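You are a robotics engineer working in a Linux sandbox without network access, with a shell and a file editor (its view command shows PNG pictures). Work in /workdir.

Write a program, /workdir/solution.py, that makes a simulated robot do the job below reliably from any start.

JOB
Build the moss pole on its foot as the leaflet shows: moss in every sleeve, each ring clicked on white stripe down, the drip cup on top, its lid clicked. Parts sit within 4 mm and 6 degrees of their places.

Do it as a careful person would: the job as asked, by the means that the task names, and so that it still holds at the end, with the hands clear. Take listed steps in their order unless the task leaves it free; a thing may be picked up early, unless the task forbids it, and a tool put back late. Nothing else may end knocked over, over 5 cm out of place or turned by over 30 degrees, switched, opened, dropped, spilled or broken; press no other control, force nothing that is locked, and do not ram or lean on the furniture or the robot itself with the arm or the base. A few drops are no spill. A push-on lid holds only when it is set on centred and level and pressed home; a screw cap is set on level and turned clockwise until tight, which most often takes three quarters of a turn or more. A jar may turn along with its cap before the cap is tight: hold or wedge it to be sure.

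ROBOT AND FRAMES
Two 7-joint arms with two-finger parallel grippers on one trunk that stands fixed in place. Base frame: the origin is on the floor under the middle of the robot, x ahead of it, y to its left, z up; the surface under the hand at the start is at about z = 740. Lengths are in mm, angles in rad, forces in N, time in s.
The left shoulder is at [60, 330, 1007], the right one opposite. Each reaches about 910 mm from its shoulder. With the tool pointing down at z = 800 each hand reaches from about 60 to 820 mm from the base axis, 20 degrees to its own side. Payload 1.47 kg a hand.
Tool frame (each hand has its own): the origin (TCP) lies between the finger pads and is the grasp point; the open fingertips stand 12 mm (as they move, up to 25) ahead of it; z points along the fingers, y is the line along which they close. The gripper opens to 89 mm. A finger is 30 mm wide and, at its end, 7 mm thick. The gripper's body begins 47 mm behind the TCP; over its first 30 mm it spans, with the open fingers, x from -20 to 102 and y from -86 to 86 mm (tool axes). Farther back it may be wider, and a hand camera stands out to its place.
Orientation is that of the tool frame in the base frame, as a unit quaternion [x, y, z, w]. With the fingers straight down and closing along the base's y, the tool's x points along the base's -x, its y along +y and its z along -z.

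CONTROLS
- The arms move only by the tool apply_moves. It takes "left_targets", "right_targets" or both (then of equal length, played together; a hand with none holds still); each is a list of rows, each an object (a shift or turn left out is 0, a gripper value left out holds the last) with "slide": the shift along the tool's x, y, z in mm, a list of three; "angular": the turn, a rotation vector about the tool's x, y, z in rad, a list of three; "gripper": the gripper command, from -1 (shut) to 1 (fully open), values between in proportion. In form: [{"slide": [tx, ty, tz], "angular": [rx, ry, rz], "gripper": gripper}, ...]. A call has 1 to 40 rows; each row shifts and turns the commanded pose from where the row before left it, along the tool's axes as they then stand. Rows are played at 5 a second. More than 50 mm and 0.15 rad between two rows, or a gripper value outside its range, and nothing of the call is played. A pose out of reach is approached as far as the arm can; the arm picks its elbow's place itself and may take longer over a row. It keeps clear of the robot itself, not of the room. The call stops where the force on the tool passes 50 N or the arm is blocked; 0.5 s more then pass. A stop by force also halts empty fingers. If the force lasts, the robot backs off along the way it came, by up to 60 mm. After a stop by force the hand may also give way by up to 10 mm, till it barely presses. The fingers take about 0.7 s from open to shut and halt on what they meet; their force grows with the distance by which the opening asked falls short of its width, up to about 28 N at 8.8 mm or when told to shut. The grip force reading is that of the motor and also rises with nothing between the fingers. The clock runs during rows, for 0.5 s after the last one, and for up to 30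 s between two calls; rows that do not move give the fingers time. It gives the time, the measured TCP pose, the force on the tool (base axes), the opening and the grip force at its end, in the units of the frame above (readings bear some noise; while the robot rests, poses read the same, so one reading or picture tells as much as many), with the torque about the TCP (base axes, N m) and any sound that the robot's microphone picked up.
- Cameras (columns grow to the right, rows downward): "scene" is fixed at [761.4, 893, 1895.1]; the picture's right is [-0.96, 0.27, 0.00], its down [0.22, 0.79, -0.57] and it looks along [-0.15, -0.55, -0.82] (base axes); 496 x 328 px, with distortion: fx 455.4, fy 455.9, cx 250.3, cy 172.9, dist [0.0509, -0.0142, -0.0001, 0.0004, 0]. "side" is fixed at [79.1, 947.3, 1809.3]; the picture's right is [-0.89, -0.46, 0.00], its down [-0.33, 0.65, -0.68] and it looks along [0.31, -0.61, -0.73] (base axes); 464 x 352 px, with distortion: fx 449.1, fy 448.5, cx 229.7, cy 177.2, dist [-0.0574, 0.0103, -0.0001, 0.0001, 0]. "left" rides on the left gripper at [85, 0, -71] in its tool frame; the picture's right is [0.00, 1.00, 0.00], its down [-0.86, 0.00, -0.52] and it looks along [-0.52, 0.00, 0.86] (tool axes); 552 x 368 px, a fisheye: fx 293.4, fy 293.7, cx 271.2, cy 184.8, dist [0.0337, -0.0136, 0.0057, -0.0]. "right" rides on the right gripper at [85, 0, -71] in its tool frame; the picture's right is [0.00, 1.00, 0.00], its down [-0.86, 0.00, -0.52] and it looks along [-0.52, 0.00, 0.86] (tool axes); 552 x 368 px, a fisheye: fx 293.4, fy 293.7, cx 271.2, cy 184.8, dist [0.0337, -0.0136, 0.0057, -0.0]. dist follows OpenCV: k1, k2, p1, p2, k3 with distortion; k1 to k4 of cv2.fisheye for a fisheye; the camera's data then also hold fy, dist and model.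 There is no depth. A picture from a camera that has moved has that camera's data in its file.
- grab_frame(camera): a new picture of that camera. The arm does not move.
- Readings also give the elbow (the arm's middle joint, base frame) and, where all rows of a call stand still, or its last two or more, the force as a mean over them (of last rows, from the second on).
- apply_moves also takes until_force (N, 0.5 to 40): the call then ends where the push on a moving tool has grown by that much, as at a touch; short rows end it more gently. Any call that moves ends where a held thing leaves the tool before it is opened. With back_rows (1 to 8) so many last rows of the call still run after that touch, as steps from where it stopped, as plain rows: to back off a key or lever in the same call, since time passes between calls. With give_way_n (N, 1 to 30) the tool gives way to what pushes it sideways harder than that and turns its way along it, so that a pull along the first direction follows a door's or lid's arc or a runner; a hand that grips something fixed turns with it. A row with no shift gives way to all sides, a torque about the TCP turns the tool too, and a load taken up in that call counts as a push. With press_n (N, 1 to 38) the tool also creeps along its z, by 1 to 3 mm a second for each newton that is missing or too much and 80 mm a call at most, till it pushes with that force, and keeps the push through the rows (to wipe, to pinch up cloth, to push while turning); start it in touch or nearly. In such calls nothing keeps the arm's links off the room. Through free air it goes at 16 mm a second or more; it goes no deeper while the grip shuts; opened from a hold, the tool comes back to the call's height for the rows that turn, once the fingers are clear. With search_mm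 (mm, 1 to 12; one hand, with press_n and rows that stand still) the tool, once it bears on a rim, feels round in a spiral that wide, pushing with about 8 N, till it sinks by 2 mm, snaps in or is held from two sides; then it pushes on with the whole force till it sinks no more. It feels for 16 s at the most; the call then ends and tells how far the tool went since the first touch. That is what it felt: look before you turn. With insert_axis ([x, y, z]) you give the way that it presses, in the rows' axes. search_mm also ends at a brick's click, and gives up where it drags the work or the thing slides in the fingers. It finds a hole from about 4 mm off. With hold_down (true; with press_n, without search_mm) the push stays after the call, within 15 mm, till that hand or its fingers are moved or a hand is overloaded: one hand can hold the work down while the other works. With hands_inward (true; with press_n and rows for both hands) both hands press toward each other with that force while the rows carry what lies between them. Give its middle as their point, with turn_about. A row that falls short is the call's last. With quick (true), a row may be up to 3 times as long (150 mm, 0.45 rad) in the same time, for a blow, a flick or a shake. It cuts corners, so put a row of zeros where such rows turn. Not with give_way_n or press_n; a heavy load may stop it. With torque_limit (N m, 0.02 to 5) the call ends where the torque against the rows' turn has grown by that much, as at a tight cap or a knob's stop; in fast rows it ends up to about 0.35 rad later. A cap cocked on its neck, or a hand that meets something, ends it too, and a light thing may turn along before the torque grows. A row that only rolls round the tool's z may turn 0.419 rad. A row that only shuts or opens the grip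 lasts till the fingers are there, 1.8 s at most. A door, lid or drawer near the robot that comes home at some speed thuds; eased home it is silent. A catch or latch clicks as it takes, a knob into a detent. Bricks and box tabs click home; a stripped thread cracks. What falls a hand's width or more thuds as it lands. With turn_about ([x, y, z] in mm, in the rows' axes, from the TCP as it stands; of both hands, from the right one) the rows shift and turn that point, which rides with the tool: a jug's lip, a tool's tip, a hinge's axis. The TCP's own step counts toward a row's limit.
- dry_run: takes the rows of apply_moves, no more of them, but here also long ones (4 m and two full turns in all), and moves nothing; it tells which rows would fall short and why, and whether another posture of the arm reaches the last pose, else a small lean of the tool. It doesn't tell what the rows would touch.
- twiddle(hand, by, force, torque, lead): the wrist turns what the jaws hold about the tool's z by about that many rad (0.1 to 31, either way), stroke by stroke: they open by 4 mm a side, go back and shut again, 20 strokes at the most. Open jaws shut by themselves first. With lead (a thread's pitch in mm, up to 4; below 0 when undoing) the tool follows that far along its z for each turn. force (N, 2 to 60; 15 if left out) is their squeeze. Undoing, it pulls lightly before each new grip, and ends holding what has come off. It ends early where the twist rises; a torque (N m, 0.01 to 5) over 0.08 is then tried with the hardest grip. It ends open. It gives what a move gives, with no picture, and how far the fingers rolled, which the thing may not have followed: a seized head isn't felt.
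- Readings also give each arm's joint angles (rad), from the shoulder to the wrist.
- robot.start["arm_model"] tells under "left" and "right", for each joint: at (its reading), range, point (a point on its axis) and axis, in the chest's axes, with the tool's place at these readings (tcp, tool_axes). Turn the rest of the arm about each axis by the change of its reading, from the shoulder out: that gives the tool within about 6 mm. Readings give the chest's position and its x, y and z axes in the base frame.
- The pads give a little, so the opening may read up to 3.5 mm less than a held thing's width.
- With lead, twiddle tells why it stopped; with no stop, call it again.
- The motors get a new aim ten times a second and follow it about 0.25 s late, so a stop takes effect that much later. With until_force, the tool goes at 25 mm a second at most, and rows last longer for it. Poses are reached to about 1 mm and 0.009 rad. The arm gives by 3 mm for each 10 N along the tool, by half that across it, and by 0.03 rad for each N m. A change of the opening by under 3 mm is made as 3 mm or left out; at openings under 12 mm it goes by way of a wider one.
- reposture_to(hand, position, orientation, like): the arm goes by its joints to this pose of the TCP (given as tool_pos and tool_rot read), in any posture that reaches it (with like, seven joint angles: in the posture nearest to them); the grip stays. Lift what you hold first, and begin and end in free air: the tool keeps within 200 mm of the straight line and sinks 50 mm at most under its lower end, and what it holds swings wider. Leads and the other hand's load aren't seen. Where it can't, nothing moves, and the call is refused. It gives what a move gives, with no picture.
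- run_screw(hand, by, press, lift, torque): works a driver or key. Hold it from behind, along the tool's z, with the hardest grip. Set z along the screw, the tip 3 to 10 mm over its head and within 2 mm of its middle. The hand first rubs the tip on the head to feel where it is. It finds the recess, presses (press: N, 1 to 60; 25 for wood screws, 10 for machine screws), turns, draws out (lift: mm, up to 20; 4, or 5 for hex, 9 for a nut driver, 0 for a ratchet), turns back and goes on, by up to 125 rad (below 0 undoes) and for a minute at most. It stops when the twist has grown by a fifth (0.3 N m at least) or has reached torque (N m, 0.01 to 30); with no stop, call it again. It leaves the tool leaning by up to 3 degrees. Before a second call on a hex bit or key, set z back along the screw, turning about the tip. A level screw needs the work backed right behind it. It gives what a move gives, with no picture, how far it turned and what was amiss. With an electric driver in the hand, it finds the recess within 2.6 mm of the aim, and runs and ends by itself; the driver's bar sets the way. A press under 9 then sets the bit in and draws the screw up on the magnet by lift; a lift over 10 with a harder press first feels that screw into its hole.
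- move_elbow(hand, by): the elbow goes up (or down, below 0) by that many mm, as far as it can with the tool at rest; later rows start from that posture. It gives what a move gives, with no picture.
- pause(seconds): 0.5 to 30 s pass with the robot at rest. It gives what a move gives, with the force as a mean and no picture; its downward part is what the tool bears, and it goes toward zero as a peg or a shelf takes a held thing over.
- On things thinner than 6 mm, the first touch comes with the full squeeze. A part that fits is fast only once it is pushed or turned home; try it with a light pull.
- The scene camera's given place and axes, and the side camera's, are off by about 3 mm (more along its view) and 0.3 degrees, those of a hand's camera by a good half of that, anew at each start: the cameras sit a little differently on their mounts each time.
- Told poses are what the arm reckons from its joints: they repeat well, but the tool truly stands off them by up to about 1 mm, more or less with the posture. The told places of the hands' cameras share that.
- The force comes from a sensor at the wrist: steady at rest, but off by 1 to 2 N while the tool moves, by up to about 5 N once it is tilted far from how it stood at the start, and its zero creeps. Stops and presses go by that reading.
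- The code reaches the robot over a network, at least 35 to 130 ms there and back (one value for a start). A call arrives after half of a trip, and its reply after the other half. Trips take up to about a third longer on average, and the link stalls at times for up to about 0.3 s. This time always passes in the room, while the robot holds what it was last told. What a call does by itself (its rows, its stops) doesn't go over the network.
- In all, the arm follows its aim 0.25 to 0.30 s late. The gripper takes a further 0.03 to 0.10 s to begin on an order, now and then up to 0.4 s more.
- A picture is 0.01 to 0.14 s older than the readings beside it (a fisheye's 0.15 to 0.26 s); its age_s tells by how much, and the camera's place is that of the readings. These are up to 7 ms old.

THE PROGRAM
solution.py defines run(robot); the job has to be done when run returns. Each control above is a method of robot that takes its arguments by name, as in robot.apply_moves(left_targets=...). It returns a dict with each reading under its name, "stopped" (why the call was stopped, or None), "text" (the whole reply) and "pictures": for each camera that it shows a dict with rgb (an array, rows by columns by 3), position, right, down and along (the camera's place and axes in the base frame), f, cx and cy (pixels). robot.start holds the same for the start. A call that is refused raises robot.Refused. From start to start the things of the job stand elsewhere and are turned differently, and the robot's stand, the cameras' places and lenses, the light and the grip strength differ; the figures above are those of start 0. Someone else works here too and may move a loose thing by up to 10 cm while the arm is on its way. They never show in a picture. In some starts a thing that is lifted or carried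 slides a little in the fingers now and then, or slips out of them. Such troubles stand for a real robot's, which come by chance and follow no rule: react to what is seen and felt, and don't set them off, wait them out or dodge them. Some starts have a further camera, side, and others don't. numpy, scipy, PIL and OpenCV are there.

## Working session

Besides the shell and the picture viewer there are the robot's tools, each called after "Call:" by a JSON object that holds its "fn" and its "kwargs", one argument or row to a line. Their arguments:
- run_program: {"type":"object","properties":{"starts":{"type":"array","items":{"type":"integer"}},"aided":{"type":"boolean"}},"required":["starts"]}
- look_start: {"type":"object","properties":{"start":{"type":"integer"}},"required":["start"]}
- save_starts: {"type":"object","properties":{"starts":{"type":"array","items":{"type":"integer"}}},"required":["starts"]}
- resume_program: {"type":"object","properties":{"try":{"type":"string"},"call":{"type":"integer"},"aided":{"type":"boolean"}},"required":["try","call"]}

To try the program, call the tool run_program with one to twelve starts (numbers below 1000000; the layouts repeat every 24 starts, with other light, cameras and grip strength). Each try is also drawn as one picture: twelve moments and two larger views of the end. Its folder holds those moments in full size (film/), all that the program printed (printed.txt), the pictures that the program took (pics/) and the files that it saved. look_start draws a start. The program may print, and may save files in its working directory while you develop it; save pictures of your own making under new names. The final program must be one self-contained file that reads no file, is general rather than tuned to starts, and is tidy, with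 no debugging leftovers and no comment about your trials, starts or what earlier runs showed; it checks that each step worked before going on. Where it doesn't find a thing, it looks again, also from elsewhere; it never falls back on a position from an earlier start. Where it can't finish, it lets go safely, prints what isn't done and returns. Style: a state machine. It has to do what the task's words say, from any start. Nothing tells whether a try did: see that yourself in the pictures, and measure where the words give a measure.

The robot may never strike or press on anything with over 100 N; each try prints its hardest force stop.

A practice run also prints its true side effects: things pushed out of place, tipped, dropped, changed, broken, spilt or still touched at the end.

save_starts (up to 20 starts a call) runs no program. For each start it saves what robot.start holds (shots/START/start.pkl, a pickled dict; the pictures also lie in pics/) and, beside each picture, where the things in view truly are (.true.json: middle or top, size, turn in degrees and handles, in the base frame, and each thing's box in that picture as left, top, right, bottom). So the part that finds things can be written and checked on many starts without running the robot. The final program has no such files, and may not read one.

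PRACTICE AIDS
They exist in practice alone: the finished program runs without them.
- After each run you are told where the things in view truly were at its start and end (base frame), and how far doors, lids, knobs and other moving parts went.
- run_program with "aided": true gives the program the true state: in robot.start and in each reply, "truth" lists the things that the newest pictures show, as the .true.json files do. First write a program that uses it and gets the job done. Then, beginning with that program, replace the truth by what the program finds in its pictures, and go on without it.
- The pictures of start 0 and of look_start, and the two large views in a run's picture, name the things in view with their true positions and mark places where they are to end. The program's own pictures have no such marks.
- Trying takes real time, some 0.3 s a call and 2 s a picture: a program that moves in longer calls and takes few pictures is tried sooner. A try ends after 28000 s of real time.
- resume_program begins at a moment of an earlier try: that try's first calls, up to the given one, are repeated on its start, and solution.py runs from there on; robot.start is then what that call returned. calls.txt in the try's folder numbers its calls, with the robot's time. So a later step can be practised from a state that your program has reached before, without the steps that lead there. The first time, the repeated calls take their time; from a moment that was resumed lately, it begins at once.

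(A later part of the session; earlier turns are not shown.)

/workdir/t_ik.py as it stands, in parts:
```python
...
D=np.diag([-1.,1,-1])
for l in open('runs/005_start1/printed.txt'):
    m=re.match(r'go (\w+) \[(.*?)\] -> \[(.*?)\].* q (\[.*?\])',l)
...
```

View /workdir/v/ends.png

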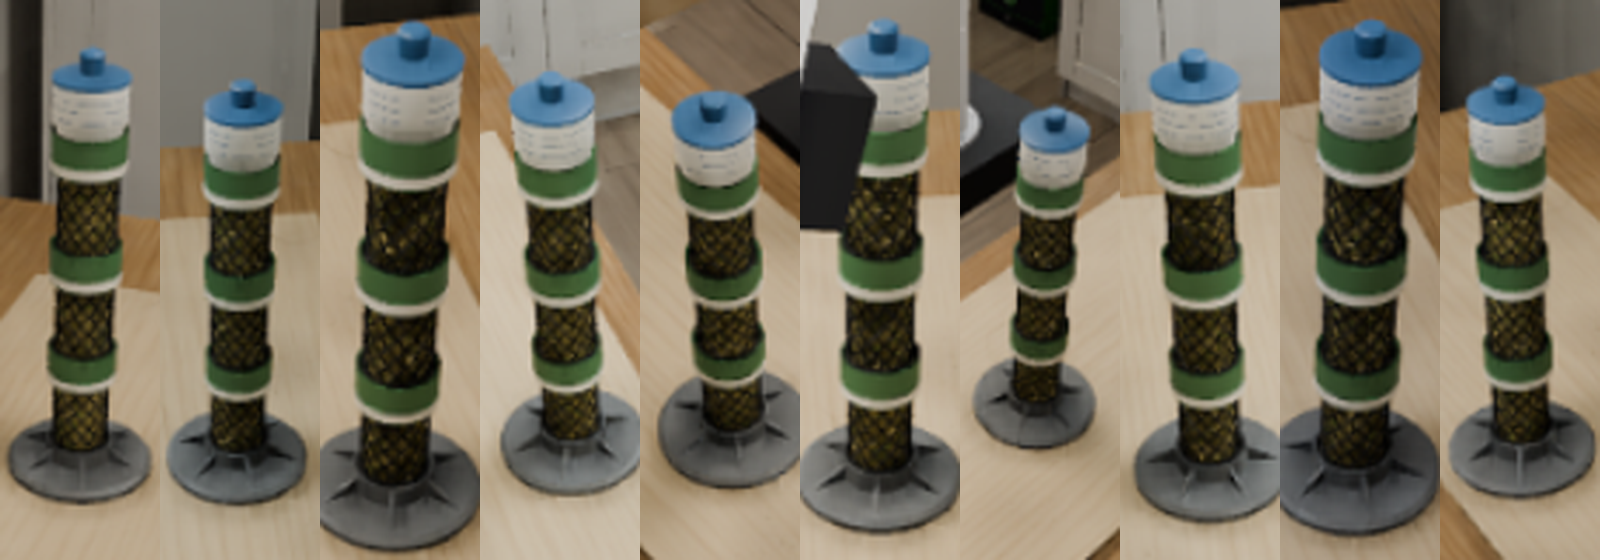

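Call:
{"fn": "run_program", "kwargs": {
  "starts": [1012,1013,1014,1015,1016,1017,1018,1019,1020,1021,1022,1023]
}}

```text
start 1012: the program ran to its end; ended at 416 s after 266 calls; force stops 0; side effects: none; picture: runs/045_start1012/film.png
truly, at the start (base frame, mm): cast pole foot middle [492.0, -76.0, 763.0], turned -88.0 degrees; black mesh sleeve middle [328.0, 0.0, 791.0], turned -176.0 degrees; pressed moss core middle [498.0, 166.0, 788.0], turned -144.0 degrees; black mesh sleeve middle [478.0, 337.0, 791.0], turned -90.0 degrees; pressed moss core middle [453.0, 100.0, 788.0], turned -168.0 degrees; black mesh sleeve middle [436.0, 242.0, 791.0], turned 161.0 degrees; pressed moss core middle [381.0, 391.0, 760.0], turned 2.0 degrees; white drip cup middle [405.0, -315.0, 774.0], turned -23.0 degrees; green joining ring middle [620.0, -280.0, 763.0], turned -112.0 degrees; green joining ring middle [369.0, -102.0, 763.0], turned 71.0 degrees; green joining ring middle [353.0, -401.0, 763.0], turned 177.0 degrees; blue drip lid middle [462.0, -472.0, 762.0], turned 167.0 degrees; moss pole kit board middle [485.0, -75.0, 744.0], turned -88.0 degrees
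truly, at the end (base frame, mm): cast pole foot middle [492.0, -76.0, 763.0], turned -88.0 degrees; black mesh sleeve middle [492.0, -75.0, 803.0], turned 167.0 degrees; pressed moss core middle [491.0, -76.0, 891.0], turned 153.0 degrees; black mesh sleeve middle [492.0, -76.0, 979.0], turned -150.0 degrees; pressed moss core middle [492.0, -74.0, 803.0], turned 165.0 degrees; black mesh sleeve middle [492.0, -76.0, 891.0], turned 84.0 degrees; pressed moss core middle [492.0, -76.0, 979.0], turned 26.0 degrees; white drip cup middle [493.0, -76.0, 1050.0], turned 21.0 degrees; green joining ring middle [492.0, -76.0, 939.0], turned -101.0 degrees; green joining ring middle [492.0, -75.0, 851.0], turned 84.0 degrees; green joining ring middle [492.0, -76.0, 1027.0], turned -154.0 degrees; blue drip lid middle [493.0, -76.0, 1082.0], turned -89.0 degrees
The moss pole is built.

start 1013: the program ran to its end; ended at 434 s after 269 calls; force stops 0; side effects: none; picture: runs/045_start1013/film.png
truly, at the start (base frame, mm): cast pole foot middle [498.0, -172.0, 763.0], turned 101.0 degrees; black mesh sleeve middle [429.0, -55.0, 791.0], turned 180.0 degrees; pressed moss core middle [640.0, 247.0, 788.0], turned 63.0 degrees; black mesh sleeve middle [656.0, -14.0, 791.0], turned -52.0 degrees; pressed moss core middle [567.0, 92.0, 788.0], turned 63.0 degrees; black mesh sleeve middle [520.0, 193.0, 791.0], turned 119.0 degrees; pressed moss core middle [404.0, 169.0, 788.0], turned -2.0 degrees; white drip cup middle [629.0, -258.0, 774.0], turned -130.0 degrees; green joining ring middle [363.0, -167.0, 763.0], turned -64.0 degrees; green joining ring middle [574.0, -348.0, 763.0], turned -107.0 degrees; green joining ring middle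 [397.0, -539.0, 763.0], turned 122.0 degrees; blue drip lid middle [571.0, -515.0, 762.0], turned -57.0 degrees; moss pole kit board middle [527.0, -135.0, 744.0], turned -87.0 degrees
truly, at the end (base frame, mm): cast pole foot middle [499.0, -172.0, 763.0], turned 101.0 degrees; black mesh sleeve middle [499.0, -172.0, 803.0], turned 150.0 degrees; pressed moss core middle [499.0, -172.0, 979.0], turned -11.0 degrees; black mesh sleeve middle [499.0, -172.0, 891.0], turned -63.0 degrees; pressed moss core middle [500.0, -172.0, 803.0], turned 15.0 degrees; black mesh sleeve middle [499.0, -172.0, 979.0], turned 29.0 degrees; pressed moss core middle [499.0, -172.0, 891.0], turned -3.0 degrees; white drip cup middle [499.0, -172.0, 1050.0], turned -135.0 degrees; green joining ring middle [499.0, -172.0, 851.0], turned -4.0 degrees; green joining ring middle [499.0, -172.0, 939.0], turned -138.0 degrees; green joining ring middle [499.0, -172.0, 1027.0], turned -162.0 degrees; blue drip lid middle [499.0, -172.0, 1082.0], turned -61.0 degrees
Step 10: the cup has slipped out of the fingers.
The moss pole is built.

start 1014: the program ran to its end; ended at 437 s after 278 calls; force stops 0; side effects: none; picture: runs/045_start1014/film.png
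truly, at the start (base frame, mm): cast pole foot middle [505.0, -62.0, 763.0], turned -114.0 degrees; black mesh sleeve middle [373.0, -3.0, 791.0], turned 162.0 degrees; pressed moss core middle [387.0, 74.0, 788.0], turned -25.0 degrees; black mesh sleeve middle [628.0, -12.0, 791.0], turned 97.0 degrees; pressed moss core middle [415.0, 142.0, 788.0], turned 150.0 degrees; black mesh sleeve middle [501.0, 295.0, 791.0], turned 122.0 degrees; pressed moss core middle [363.0, 223.0, 788.0], turned -47.0 degrees; white drip cup middle [622.0, 73.0, 774.0], turned -168.0 degrees; green joining ring middle [423.0, -216.0, 763.0], turned -136.0 degrees; green joining ring middle [347.0, -75.0, 763.0], turned -3.0 degrees; green joining ring middle [329.0, -408.0, 763.0], turned 88.0 degrees; blue drip lid middle [568.0, -340.0, 762.0], turned 17.0 degrees; moss pole leaflet middle [832.0, -254.0, 873.0], turned -92.0 degrees; moss pole kit board middle [481.0, -39.0, 744.0], turned -91.0 degrees
truly, at the end (base frame, mm): cast pole foot middle [505.0, -62.0, 763.0], turned -114.0 degrees; black mesh sleeve middle [505.0, -62.0, 891.0], turned 160.0 degrees; pressed moss core middle [505.0, -62.0, 803.0], turned -38.0 degrees; black mesh sleeve middle [505.0, -62.0, 803.0], turned 98.0 degrees; pressed moss core middle [506.0, -62.0, 891.0], turned 103.0 degrees; black mesh sleeve middle [505.0, -62.0, 979.0], turned 31.0 degrees; pressed moss core middle [505.0, -61.0, 979.0], turned -80.0 degrees; white drip cup middle [505.0, -62.0, 1050.0], turned 162.0 degrees; green joining ring middle [505.0, -62.0, 851.0], turned -120.0 degrees; green joining ring middle [505.0, -62.0, 939.0], turned -5.0 degrees; green joining ring middle [505.0, -62.0, 1027.0], turned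 -168.0 degrees; blue drip lid middle [505.0, -62.0, 1082.0], turned 91.0 degrees
Step 10: the cup is not between the fingers.
Step 10: the cup is not where it was seen.
The moss pole is built.

start 1015: the program ran to its end; ended at 387 s after 254 calls; force stops 0; side effects: none; picture: runs/045_start1015/film.png
truly, at the start (base frame, mm): cast pole foot middle [435.0, -53.0, 763.0], turned 2.0 degrees; black mesh sleeve middle [531.0, -162.0, 791.0], turned -48.0 degrees; pressed moss core middle [380.0, 130.0, 788.0], turned 21.0 degrees; black mesh sleeve middle [476.0, 128.0, 791.0], turned 141.0 degrees; pressed moss core middle [301.0, 161.0, 788.0], turned 10.0 degrees; black mesh sleeve middle [368.0, 308.0, 791.0], turned 152.0 degrees; pressed moss core middle [539.0, 397.0, 788.0], turned 131.0 degrees; white drip cup middle [315.0, -33.0, 774.0], turned -54.0 degrees; green joining ring middle [259.0, -256.0, 761.0], turned 2.0 degrees; green joining ring middle [404.0, -196.0, 763.0], turned -61.0 degrees; green joining ring middle [294.0, -349.0, 763.0], turned 2.0 degrees; blue drip lid middle [440.0, -286.0, 762.0], turned -113.0 degrees; moss pole kit board middle [424.0, -6.0, 744.0], turned -89.0 degrees; moss pole leaflet middle [789.0, -129.0, 873.0], turned -70.0 degrees
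truly, at the end (base frame, mm): cast pole foot middle [435.0, -53.0, 763.0], turned 2.0 degrees; black mesh sleeve middle [435.0, -53.0, 803.0], turned -34.0 degrees; pressed moss core middle [435.0, -54.0, 803.0], turned 70.0 degrees; black mesh sleeve middle [435.0, -53.0, 891.0], turned 112.0 degrees; pressed moss core middle [435.0, -53.0, 891.0], turned -7.0 degrees; black mesh sleeve middle [435.0, -53.0, 979.0], turned 47.0 degrees; pressed moss core middle [435.0, -52.0, 979.0], turned 90.0 degrees; white drip cup middle [435.0, -53.0, 1050.0], turned -53.0 degrees; green joining ring middle [435.0, -53.0, 939.0], turned 61.0 degrees; green joining ring middle [435.0, -53.0, 851.0], turned -47.0 degrees; green joining ring middle [435.0, -53.0, 1027.0], turned 77.0 degrees; blue drip lid middle [435.0, -53.0, 1082.0], turned -128.0 degrees
Step 10: the cup needs another grasp.
The moss pole is built.

start 1016: the program ran to its end; ended at 361 s after 242 calls; force stops 0; side effects: none; picture: runs/045_start1016/film.png
truly, at the start (base frame, mm): cast pole foot middle [490.0, 14.0, 763.0], turned 6.0 degrees; black mesh sleeve middle [523.0, 179.0, 791.0], turned 84.0 degrees; pressed moss core middle [370.0, 250.0, 788.0], turned 110.0 degrees; black mesh sleeve middle [347.0, 405.0, 791.0], turned 25.0 degrees; pressed moss core middle [623.0, 219.0, 788.0], turned 109.0 degrees; black mesh sleeve middle [461.0, 367.0, 791.0], turned 102.0 degrees; pressed moss core middle [326.0, 137.0, 788.0], turned 134.0 degrees; white drip cup middle [630.0, -123.0, 774.0], turned 117.0 degrees; green joining ring middle [432.0, -156.0, 763.0], turned -176.0 degrees; green joining ring middle [308.0, -219.0, 761.0], turned 142.0 degrees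; green joining ring middle [328.0, -74.0, 763.0], turned 110.0 degrees; blue drip lid middle [563.0, -290.0, 762.0], turned -94.0 degrees; moss pole kit board middle [480.0, -10.0, 744.0], turned -90.0 degrees
truly, at the end (base frame, mm): cast pole foot middle [490.0, 14.0, 763.0], turned 6.0 degrees; black mesh sleeve middle [490.0, 14.0, 803.0], turned 56.0 degrees; pressed moss core middle [490.0, 15.0, 979.0], turned 63.0 degrees; black mesh sleeve middle [490.0, 15.0, 979.0], turned 56.0 degrees; pressed moss core middle [490.0, 15.0, 891.0], turned 105.0 degrees; black mesh sleeve middle [490.0, 14.0, 891.0], turned 16.0 degrees; pressed moss core middle [491.0, 15.0, 803.0], turned 101.0 degrees; white drip cup middle [490.0, 14.0, 1050.0], turned 117.0 degrees; green joining ring middle [490.0, 14.0, 851.0], turned -143.0 degrees; green joining ring middle [490.0, 15.0, 1027.0], turned -140.0 degrees; green joining ring middle [490.0, 14.0, 939.0], turned 114.0 degrees; blue drip lid middle [490.0, 14.0, 1082.0], turned -63.0 degrees
The moss pole is built.

start 1017: the program ran to its end; ended at 428 s after 269 calls; force stops 0; side effects: none; picture: runs/045_start1017/film.png
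truly, at the start (base frame, mm): cast pole foot middle [291.0, -20.0, 763.0], turned 116.0 degrees; black mesh sleeve middle [522.0, 199.0, 791.0], turned 176.0 degrees; pressed moss core middle [503.0, 83.0, 788.0], turned -34.0 degrees; black mesh sleeve middle [494.0, -160.0, 791.0], turned 142.0 degrees; pressed moss core middle [383.0, 99.0, 788.0], turned -169.0 degrees; black mesh sleeve middle [389.0, 238.0, 791.0], turned 28.0 degrees; pressed moss core middle [431.0, 357.0, 760.0], turned 2.0 degrees; white drip cup middle [484.0, -67.0, 774.0], turned 33.0 degrees; green joining ring middle [277.0, -187.0, 763.0], turned -19.0 degrees; green joining ring middle [349.0, -313.0, 763.0], turned 172.0 degrees; green joining ring middle [277.0, -493.0, 763.0], turned 39.0 degrees; blue drip lid middle [462.0, -396.0, 762.0], turned -63.0 degrees; moss pole kit board middle [380.0, -110.0, 744.0], turned -90.0 degrees; moss pole leaflet middle [742.0, -200.0, 873.0], turned -93.0 degrees
truly, at the end (base frame, mm): cast pole foot middle [291.0, -20.0, 763.0], turned 116.0 degrees; black mesh sleeve middle [291.0, -20.0, 891.0], turned -166.0 degrees; pressed moss core middle [292.0, -19.0, 891.0], turned 41.0 degrees; black mesh sleeve middle [292.0, -20.0, 803.0], turned 158.0 degrees; pressed moss core middle [291.0, -20.0, 803.0], turned -171.0 degrees; black mesh sleeve middle [291.0, -20.0, 979.0], turned -47.0 degrees; pressed moss core middle [291.0, -21.0, 979.0], turned -69.0 degrees; white drip cup middle [292.0, -20.0, 1050.0], turned 78.0 degrees; green joining ring middle [292.0, -20.0, 851.0], turned 41.0 degrees; green joining ring middle [291.0, -20.0, 939.0], turned -125.0 degrees; green joining ring middle [291.0, -20.0, 1027.0], turned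 -170.0 degrees; blue drip lid middle [292.0, -20.0, 1082.0], turned -49.0 degrees
Step 5: the moss is not between the fingers.
Step 5: the moss is not where it was seen.
The moss pole is built.

start 1018: the program ran to its end; ended at 417 s after 254 calls; force stops 0; side effects: none; picture: runs/045_start1018/film.png
truly, at the start (base frame, mm): cast pole foot middle [415.0, 40.0, 763.0], turned -90.0 degrees; black mesh sleeve middle [342.0, -71.0, 791.0], turned 65.0 degrees; pressed moss core middle [346.0, 235.0, 788.0], turned -128.0 degrees; black mesh sleeve middle [317.0, 448.0, 791.0], turned -88.0 degrees; pressed moss core middle [461.0, 204.0, 788.0], turned -154.0 degrees; black mesh sleeve middle [415.0, 372.0, 791.0], turned -57.0 degrees; pressed moss core middle [278.0, 104.0, 788.0], turned -53.0 degrees; white drip cup middle [355.0, -184.0, 774.0], turned -79.0 degrees; green joining ring middle [221.0, 13.0, 763.0], turned 20.0 degrees; green joining ring middle [511.0, -133.0, 763.0], turned -107.0 degrees; green joining ring middle [211.0, -198.0, 762.0], turned -106.0 degrees; blue drip lid middle [398.0, -277.0, 762.0], turned -44.0 degrees; moss pole leaflet middle [680.0, -35.0, 873.0], turned -92.0 degrees; moss pole kit board middle [380.0, 40.0, 744.0], turned -90.0 degrees
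truly, at the end (base frame, mm): cast pole foot middle [415.0, 40.0, 763.0], turned -90.0 degrees; black mesh sleeve middle [415.0, 40.0, 803.0], turned 79.0 degrees; pressed moss core middle [414.0, 41.0, 891.0], turned -137.0 degrees; black mesh sleeve middle [415.0, 41.0, 979.0], turned -100.0 degrees; pressed moss core middle [415.0, 41.0, 803.0], turned -146.0 degrees; black mesh sleeve middle [415.0, 40.0, 891.0], turned -128.0 degrees; pressed moss core middle [415.0, 42.0, 979.0], turned -54.0 degrees; white drip cup middle [415.0, 41.0, 1050.0], turned -48.0 degrees; green joining ring middle [415.0, 41.0, 1027.0], turned 39.0 degrees; green joining ring middle [415.0, 40.0, 851.0], turned -89.0 degrees; green joining ring middle [415.0, 40.0, 939.0], turned -86.0 degrees; blue drip lid middle [415.0, 41.0, 1082.0], turned 47.0 degrees
Step 1: the sleeve is not where it was seen.
The moss pole is built.

start 1019: the program ran to its end; ended at 399 s after 250 calls; force stops 0; side effects: none; picture: runs/045_start1019/film.png
truly, at the start (base frame, mm): cast pole foot middle [377.0, 20.0, 763.0], turned 59.0 degrees; black mesh sleeve middle [271.0, 414.0, 791.0], turned -88.0 degrees; pressed moss core middle [491.0, 322.0, 788.0], turned 103.0 degrees; black mesh sleeve middle [384.0, 444.0, 791.0], turned -107.0 degrees; pressed moss core middle [236.0, 129.0, 788.0], turned 54.0 degrees; black mesh sleeve middle [411.0, 373.0, 791.0], turned -176.0 degrees; pressed moss core middle [254.0, 263.0, 788.0], turned 115.0 degrees; white drip cup middle [233.0, -120.0, 774.0], turned -117.0 degrees; green joining ring middle [222.0, 5.0, 763.0], turned -61.0 degrees; green joining ring middle [489.0, -171.0, 763.0], turned -15.0 degrees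; green joining ring middle [266.0, -374.0, 763.0], turned -2.0 degrees; blue drip lid middle [475.0, -260.0, 762.0], turned -123.0 degrees; moss pole kit board middle [386.0, 29.0, 744.0], turned -89.0 degrees; moss pole leaflet middle [751.0, -83.0, 873.0], turned -109.0 degrees
truly, at the end (base frame, mm): cast pole foot middle [377.0, 20.0, 763.0], turned 59.0 degrees; black mesh sleeve middle [378.0, 20.0, 979.0], turned -29.0 degrees; pressed moss core middle [378.0, 19.0, 891.0], turned 59.0 degrees; black mesh sleeve middle [377.0, 20.0, 891.0], turned 147.0 degrees; pressed moss core middle [378.0, 20.0, 803.0], turned 38.0 degrees; black mesh sleeve middle [378.0, 20.0, 803.0], turned 123.0 degrees; pressed moss core middle [379.0, 21.0, 979.0], turned 35.0 degrees; white drip cup middle [378.0, 20.0, 1050.0], turned -118.0 degrees; green joining ring middle [377.0, 20.0, 939.0], turned -35.0 degrees; green joining ring middle [378.0, 20.0, 851.0], turned 29.0 degrees; green joining ring middle [378.0, 20.0, 1027.0], turned 12.0 degrees; blue drip lid middle [378.0, 20.0, 1082.0], turned -78.0 degrees
The moss pole is built.

start 1020: the program ran to its end; ended at 450 s after 274 calls; force stops 0; side effects: none; picture: runs/045_start1020/film.png
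truly, at the start (base frame, mm): cast pole foot middle [418.0, 39.0, 763.0], turned -89.0 degrees; black mesh sleeve middle [224.0, 57.0, 791.0], turned -69.0 degrees; pressed moss core middle [233.0, 162.0, 788.0], turned -81.0 degrees; black mesh sleeve middle [510.0, 408.0, 791.0], turned -170.0 degrees; pressed moss core middle [277.0, 313.0, 788.0], turned -169.0 degrees; black mesh sleeve middle [416.0, 380.0, 791.0], turned -55.0 degrees; pressed moss core middle [266.0, 387.0, 788.0], turned 33.0 degrees; white drip cup middle [307.0, -145.0, 774.0], turned -42.0 degrees; green joining ring middle [307.0, 153.0, 763.0], turned -78.0 degrees; green joining ring middle [513.0, -101.0, 763.0], turned 45.0 degrees; green joining ring middle [246.0, -383.0, 761.0], turned 176.0 degrees; blue drip lid middle [369.0, -375.0, 762.0], turned 1.0 degrees; moss pole kit board middle [383.0, 39.0, 744.0], turned -89.0 degrees; moss pole leaflet middle [715.0, -79.0, 873.0], turned -104.0 degrees
truly, at the end (base frame, mm): cast pole foot middle [418.0, 39.0, 763.0], turned -89.0 degrees; black mesh sleeve middle [418.0, 40.0, 803.0], turned -40.0 degrees; pressed moss core middle [420.0, 39.0, 803.0], turned -109.0 degrees; black mesh sleeve middle [418.0, 39.0, 891.0], turned 130.0 degrees; pressed moss core middle [418.0, 39.0, 891.0], turned 163.0 degrees; black mesh sleeve middle [418.0, 40.0, 979.0], turned -37.0 degrees; pressed moss core middle [419.0, 40.0, 979.0], turned -75.0 degrees; white drip cup middle [419.0, 40.0, 1050.0], turned 2.0 degrees; green joining ring middle [418.0, 40.0, 851.0], turned -90.0 degrees; green joining ring middle [418.0, 39.0, 939.0], turned 76.0 degrees; green joining ring middle [418.0, 40.0, 1027.0], turned -59.0 degrees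; blue drip lid middle [419.0, 40.0, 1082.0], turned 120.0 degrees
Step 2: the moss has slipped out of the fingers.
The moss pole is built.

start 1021: the program ran to its end; ended at 372 s after 247 calls; force stops 0; side effects: none; picture: runs/045_start1021/film.png
truly, at the start (base frame, mm): cast pole foot middle [415.0, -179.0, 763.0], turned -92.0 degrees; black mesh sleeve middle [261.0, 91.0, 791.0], turned -176.0 degrees; pressed moss core middle [516.0, -201.0, 788.0], turned 79.0 degrees; black mesh sleeve middle [465.0, 88.0, 791.0], turned -75.0 degrees; pressed moss core middle [371.0, 41.0, 788.0], turned -42.0 degrees; black mesh sleeve middle [386.0, 155.0, 791.0], turned 178.0 degrees; pressed moss core middle [526.0, 195.0, 788.0], turned -69.0 degrees; white drip cup middle [421.0, -294.0, 774.0], turned 93.0 degrees; green joining ring middle [219.0, -426.0, 763.0], turned 120.0 degrees; green joining ring middle [269.0, -107.0, 763.0], turned 2.0 degrees; green joining ring middle [505.0, -380.0, 763.0], turned -58.0 degrees; blue drip lid middle [458.0, -487.0, 762.0], turned -12.0 degrees; moss pole kit board middle [380.0, -178.0, 744.0], turned -92.0 degrees; moss pole leaflet middle [671.0, -348.0, 873.0], turned -90.0 degrees
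truly, at the end (base frame, mm): cast pole foot middle [415.0, -179.0, 763.0], turned -92.0 degrees; black mesh sleeve middle [416.0, -180.0, 891.0], turned 125.0 degrees; pressed moss core middle [416.0, -180.0, 803.0], turned 47.0 degrees; black mesh sleeve middle [416.0, -179.0, 803.0], turned -165.0 degrees; pressed moss core middle [416.0, -180.0, 891.0], turned -122.0 degrees; black mesh sleeve middle [416.0, -180.0, 979.0], turned 132.0 degrees; pressed moss core middle [416.0, -181.0, 979.0], turned -169.0 degrees; white drip cup middle [416.0, -181.0, 1050.0], turned 121.0 degrees; green joining ring middle [416.0, -180.0, 1027.0], turned 120.0 degrees; green joining ring middle [416.0, -179.0, 851.0], turned 48.0 degrees; green joining ring middle [416.0, -180.0, 939.0], turned -57.0 degrees; blue drip lid middle [416.0, -181.0, 1082.0], turned 17.0 degrees
The moss pole is built.

start 1022: the program ran to its end; ended at 494 s after 293 calls; force stops 0; side effects: none; picture: runs/045_start1022/film.png
truly, at the start (base frame, mm): cast pole foot middle [323.0, -69.0, 763.0], turned 32.0 degrees; black mesh sleeve middle [377.0, 424.0, 764.0], turned -179.0 degrees; pressed moss core middle [279.0, 315.0, 788.0], turned -44.0 degrees; black mesh sleeve middle [224.0, 235.0, 791.0], turned -157.0 degrees; pressed moss core middle [508.0, 152.0, 788.0], turned 38.0 degrees; black mesh sleeve middle [323.0, 193.0, 791.0], turned -120.0 degrees; pressed moss core middle [226.0, 121.0, 788.0], turned -84.0 degrees; white drip cup middle [308.0, -463.0, 774.0], turned -179.0 degrees; green joining ring middle [249.0, -208.0, 763.0], turned 140.0 degrees; green joining ring middle [493.0, -233.0, 763.0], turned 179.0 degrees; green joining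 ring middle [213.0, -386.0, 762.0], turned -50.0 degrees; blue drip lid middle [398.0, -373.0, 762.0], turned -68.0 degrees; moss pole kit board middle [380.0, -60.0, 744.0], turned -90.0 degrees; moss pole leaflet middle [689.0, -263.0, 873.0], turned -87.0 degrees
truly, at the end (base frame, mm): cast pole foot middle [323.0, -69.0, 763.0], turned 32.0 degrees; black mesh sleeve middle [323.0, -70.0, 979.0], turned 161.0 degrees; pressed moss core middle [323.0, -71.0, 979.0], turned -64.0 degrees; black mesh sleeve middle [323.0, -69.0, 891.0], turned 150.0 degrees; pressed moss core middle [323.0, -69.0, 891.0], turned -21.0 degrees; black mesh sleeve middle [323.0, -69.0, 803.0], turned -179.0 degrees; pressed moss core middle [323.0, -70.0, 803.0], turned -109.0 degrees; white drip cup middle [324.0, -70.0, 1050.0], turned -73.0 degrees; green joining ring middle [323.0, -69.0, 851.0], turned 170.0 degrees; green joining ring middle [323.0, -69.0, 939.0], turned -178.0 degrees; green joining ring middle [323.0, -70.0, 1027.0], turned -126.0 degrees; blue drip lid middle [324.0, -70.0, 1082.0], turned -36.0 degrees
Step 8: the moss has slipped out of the fingers.
The moss pole is built.

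start 1023: the program ran to its end; ended at 388 s after 251 calls; force stops 0; side effects: none; picture: runs/045_start1023/film.png
truly, at the start (base frame, mm): cast pole foot middle [515.0, -10.0, 763.0], turned -90.0 degrees; black mesh sleeve middle [330.0, 264.0, 791.0], turned 120.0 degrees; pressed moss core middle [386.0, -50.0, 788.0], turned -54.0 degrees; black mesh sleeve middle [340.0, 187.0, 791.0], turned 161.0 degrees; pressed moss core middle [572.0, 404.0, 788.0], turned -77.0 degrees; black mesh sleeve middle [438.0, 301.0, 791.0], turned -110.0 degrees; pressed moss core middle [536.0, 146.0, 788.0], turned -74.0 degrees; white drip cup middle [384.0, 41.0, 774.0], turned 48.0 degrees; green joining ring middle [516.0, -128.0, 763.0], turned -52.0 degrees; green joining ring middle [355.0, -148.0, 763.0], turned -118.0 degrees; green joining ring middle [332.0, -246.0, 763.0], turned 107.0 degrees; blue drip lid middle [576.0, -299.0, 762.0], turned 169.0 degrees; moss pole kit board middle [480.0, -10.0, 744.0], turned -90.0 degrees
truly, at the end (base frame, mm): cast pole foot middle [515.0, -10.0, 763.0], turned -90.0 degrees; black mesh sleeve middle [516.0, -10.0, 891.0], turned 60.0 degrees; pressed moss core middle [516.0, -10.0, 891.0], turned 6.0 degrees; black mesh sleeve middle [516.0, -10.0, 803.0], turned 115.0 degrees; pressed moss core middle [515.0, -10.0, 979.0], turned -170.0 degrees; black mesh sleeve middle [515.0, -10.0, 979.0], turned 175.0 degrees; pressed moss core middle [515.0, -10.0, 803.0], turned -86.0 degrees; white drip cup middle [515.0, -9.0, 1050.0], turned 3.0 degrees; green joining ring middle [516.0, -10.0, 851.0], turned -40.0 degrees; green joining ring middle [515.0, -10.0, 939.0], turned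 -103.0 degrees; green joining ring middle [515.0, -10.0, 1027.0], turned 167.0 degrees; blue drip lid middle [515.0, -9.0, 1082.0], turned -132.0 degrees
Step 2: the moss is not where it was seen.
The moss pole is built.
```

```bash
cd /workdir; cmp solution.py runs/045_start1023/solution.py && cmp solution.py runs/044_start1000/solution.py && echo same-file; grep -n "open(\|pickle\|truth" solution.py; echo ---; grep -H "Step" runs/04[45]_*/printed.txt | sed 's#runs/04._start##; s#/printed.txt##'; echo ---; grep -L "The moss pole is built" runs/04[45]_*/printed.txt; python - <<'EOF'
from PIL import Image
import glob
W,H=480,300
out=Image.new('RGB',(4*W,3*H))
for k,s in enumerate(range(1012,1024)):
    i=Image.open(sorted(glob.glob(f'runs/045_start{s}/film/*.png'))[-1]).convert('RGB')
    out.paste(i.resize((W,H),Image.LANCZOS),((k%4)*W,(k//4)*H))
out.save('v/ends2.png')
EOF
```

```text
same-file
---
1000:Step 3: the hand met something on its way down.
1000:Step 3: the ring is not where it was seen.
1001:Step 10: the cup has slipped out of the fingers.
1006:Step 4: the sleeve is not where it was seen.
1008:Step 2: the moss has slipped out of the fingers.
1008:Step 5: the hand met something on its way down.
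1008:Step 5: the moss is not where it was seen.
1008:Step 7: the sleeve has slipped out of the fingers.
1009:Step 2: the moss has slipped out of the fingers.
1010:Step 1: the sleeve is not where it was seen.
1010:Step 2: the moss has slipped out of the fingers.
1013:Step 10: the cup has slipped out of the fingers.
1014:Step 10: the cup is not between the fingers.
1014:Step 10: the cup is not where it was seen.
1015:Step 10: the cup needs another grasp.
1017:Step 5: the moss is not between the fingers.
1017:Step 5: the moss is not where it was seen.
1018:Step 1: the sleeve is not where it was seen.
1020:Step 2: the moss has slipped out of the fingers.
1022:Step 8: the moss has slipped out of the fingers.
1023:Step 2: the moss is not where it was seen.
---
```

View /workdir/v/ends2.png

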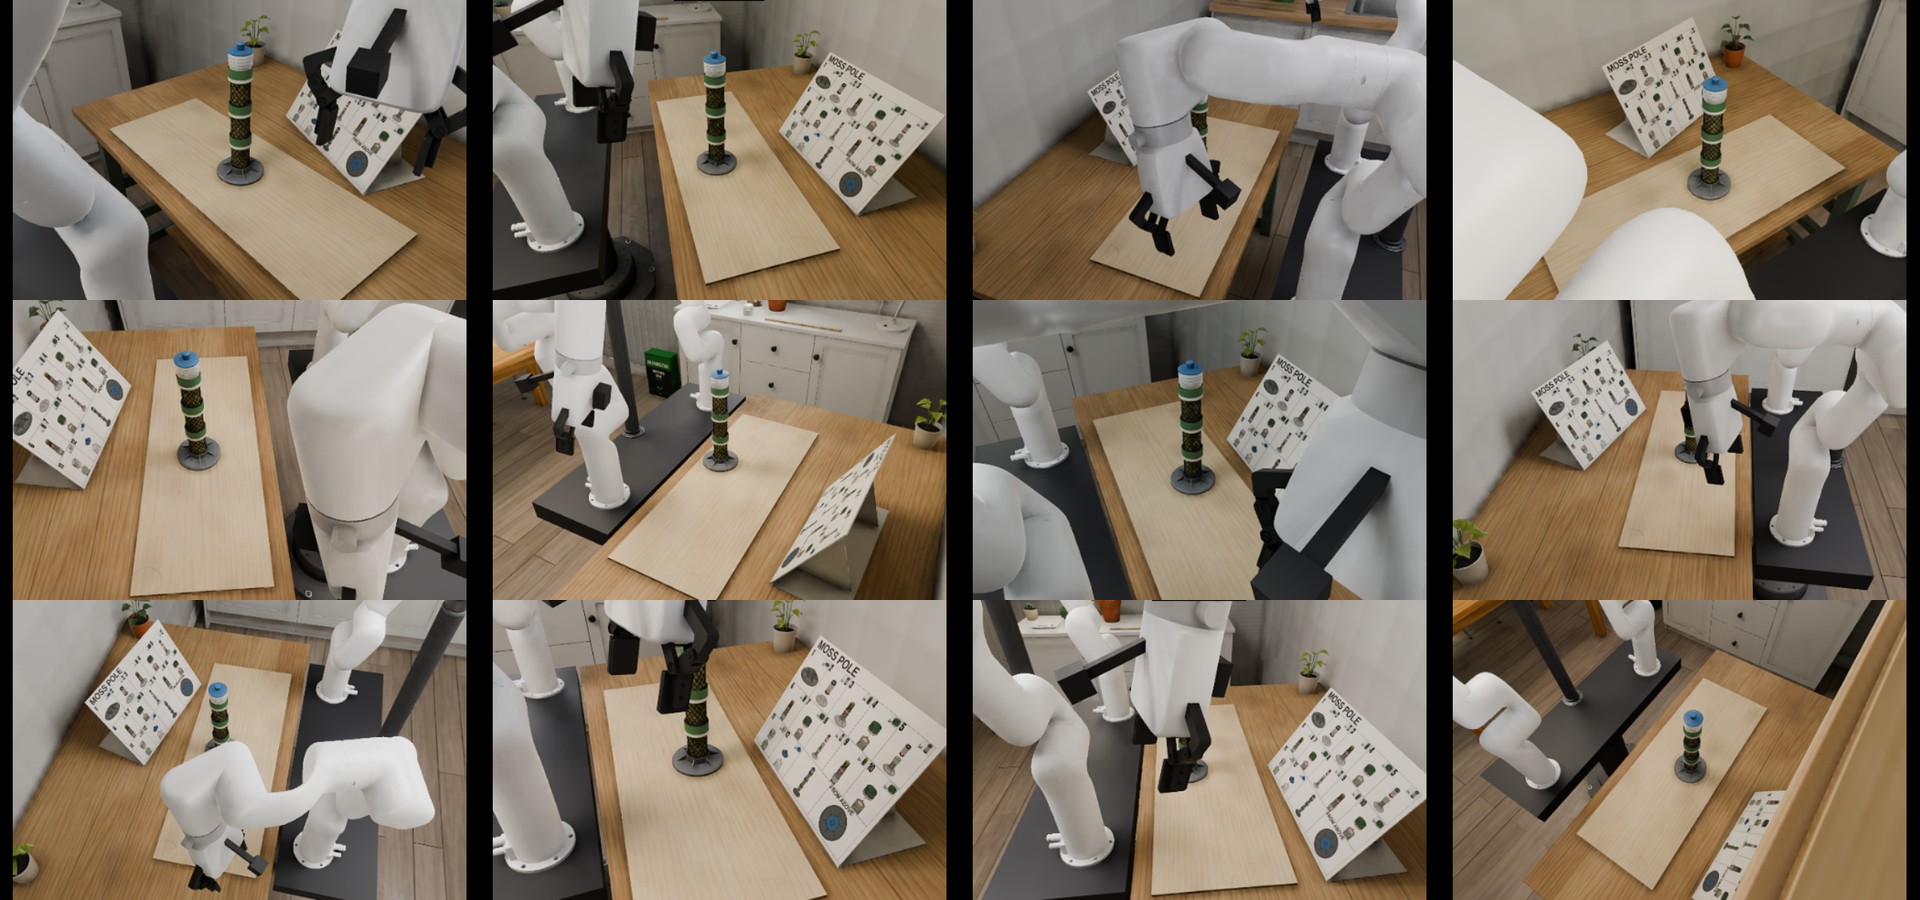

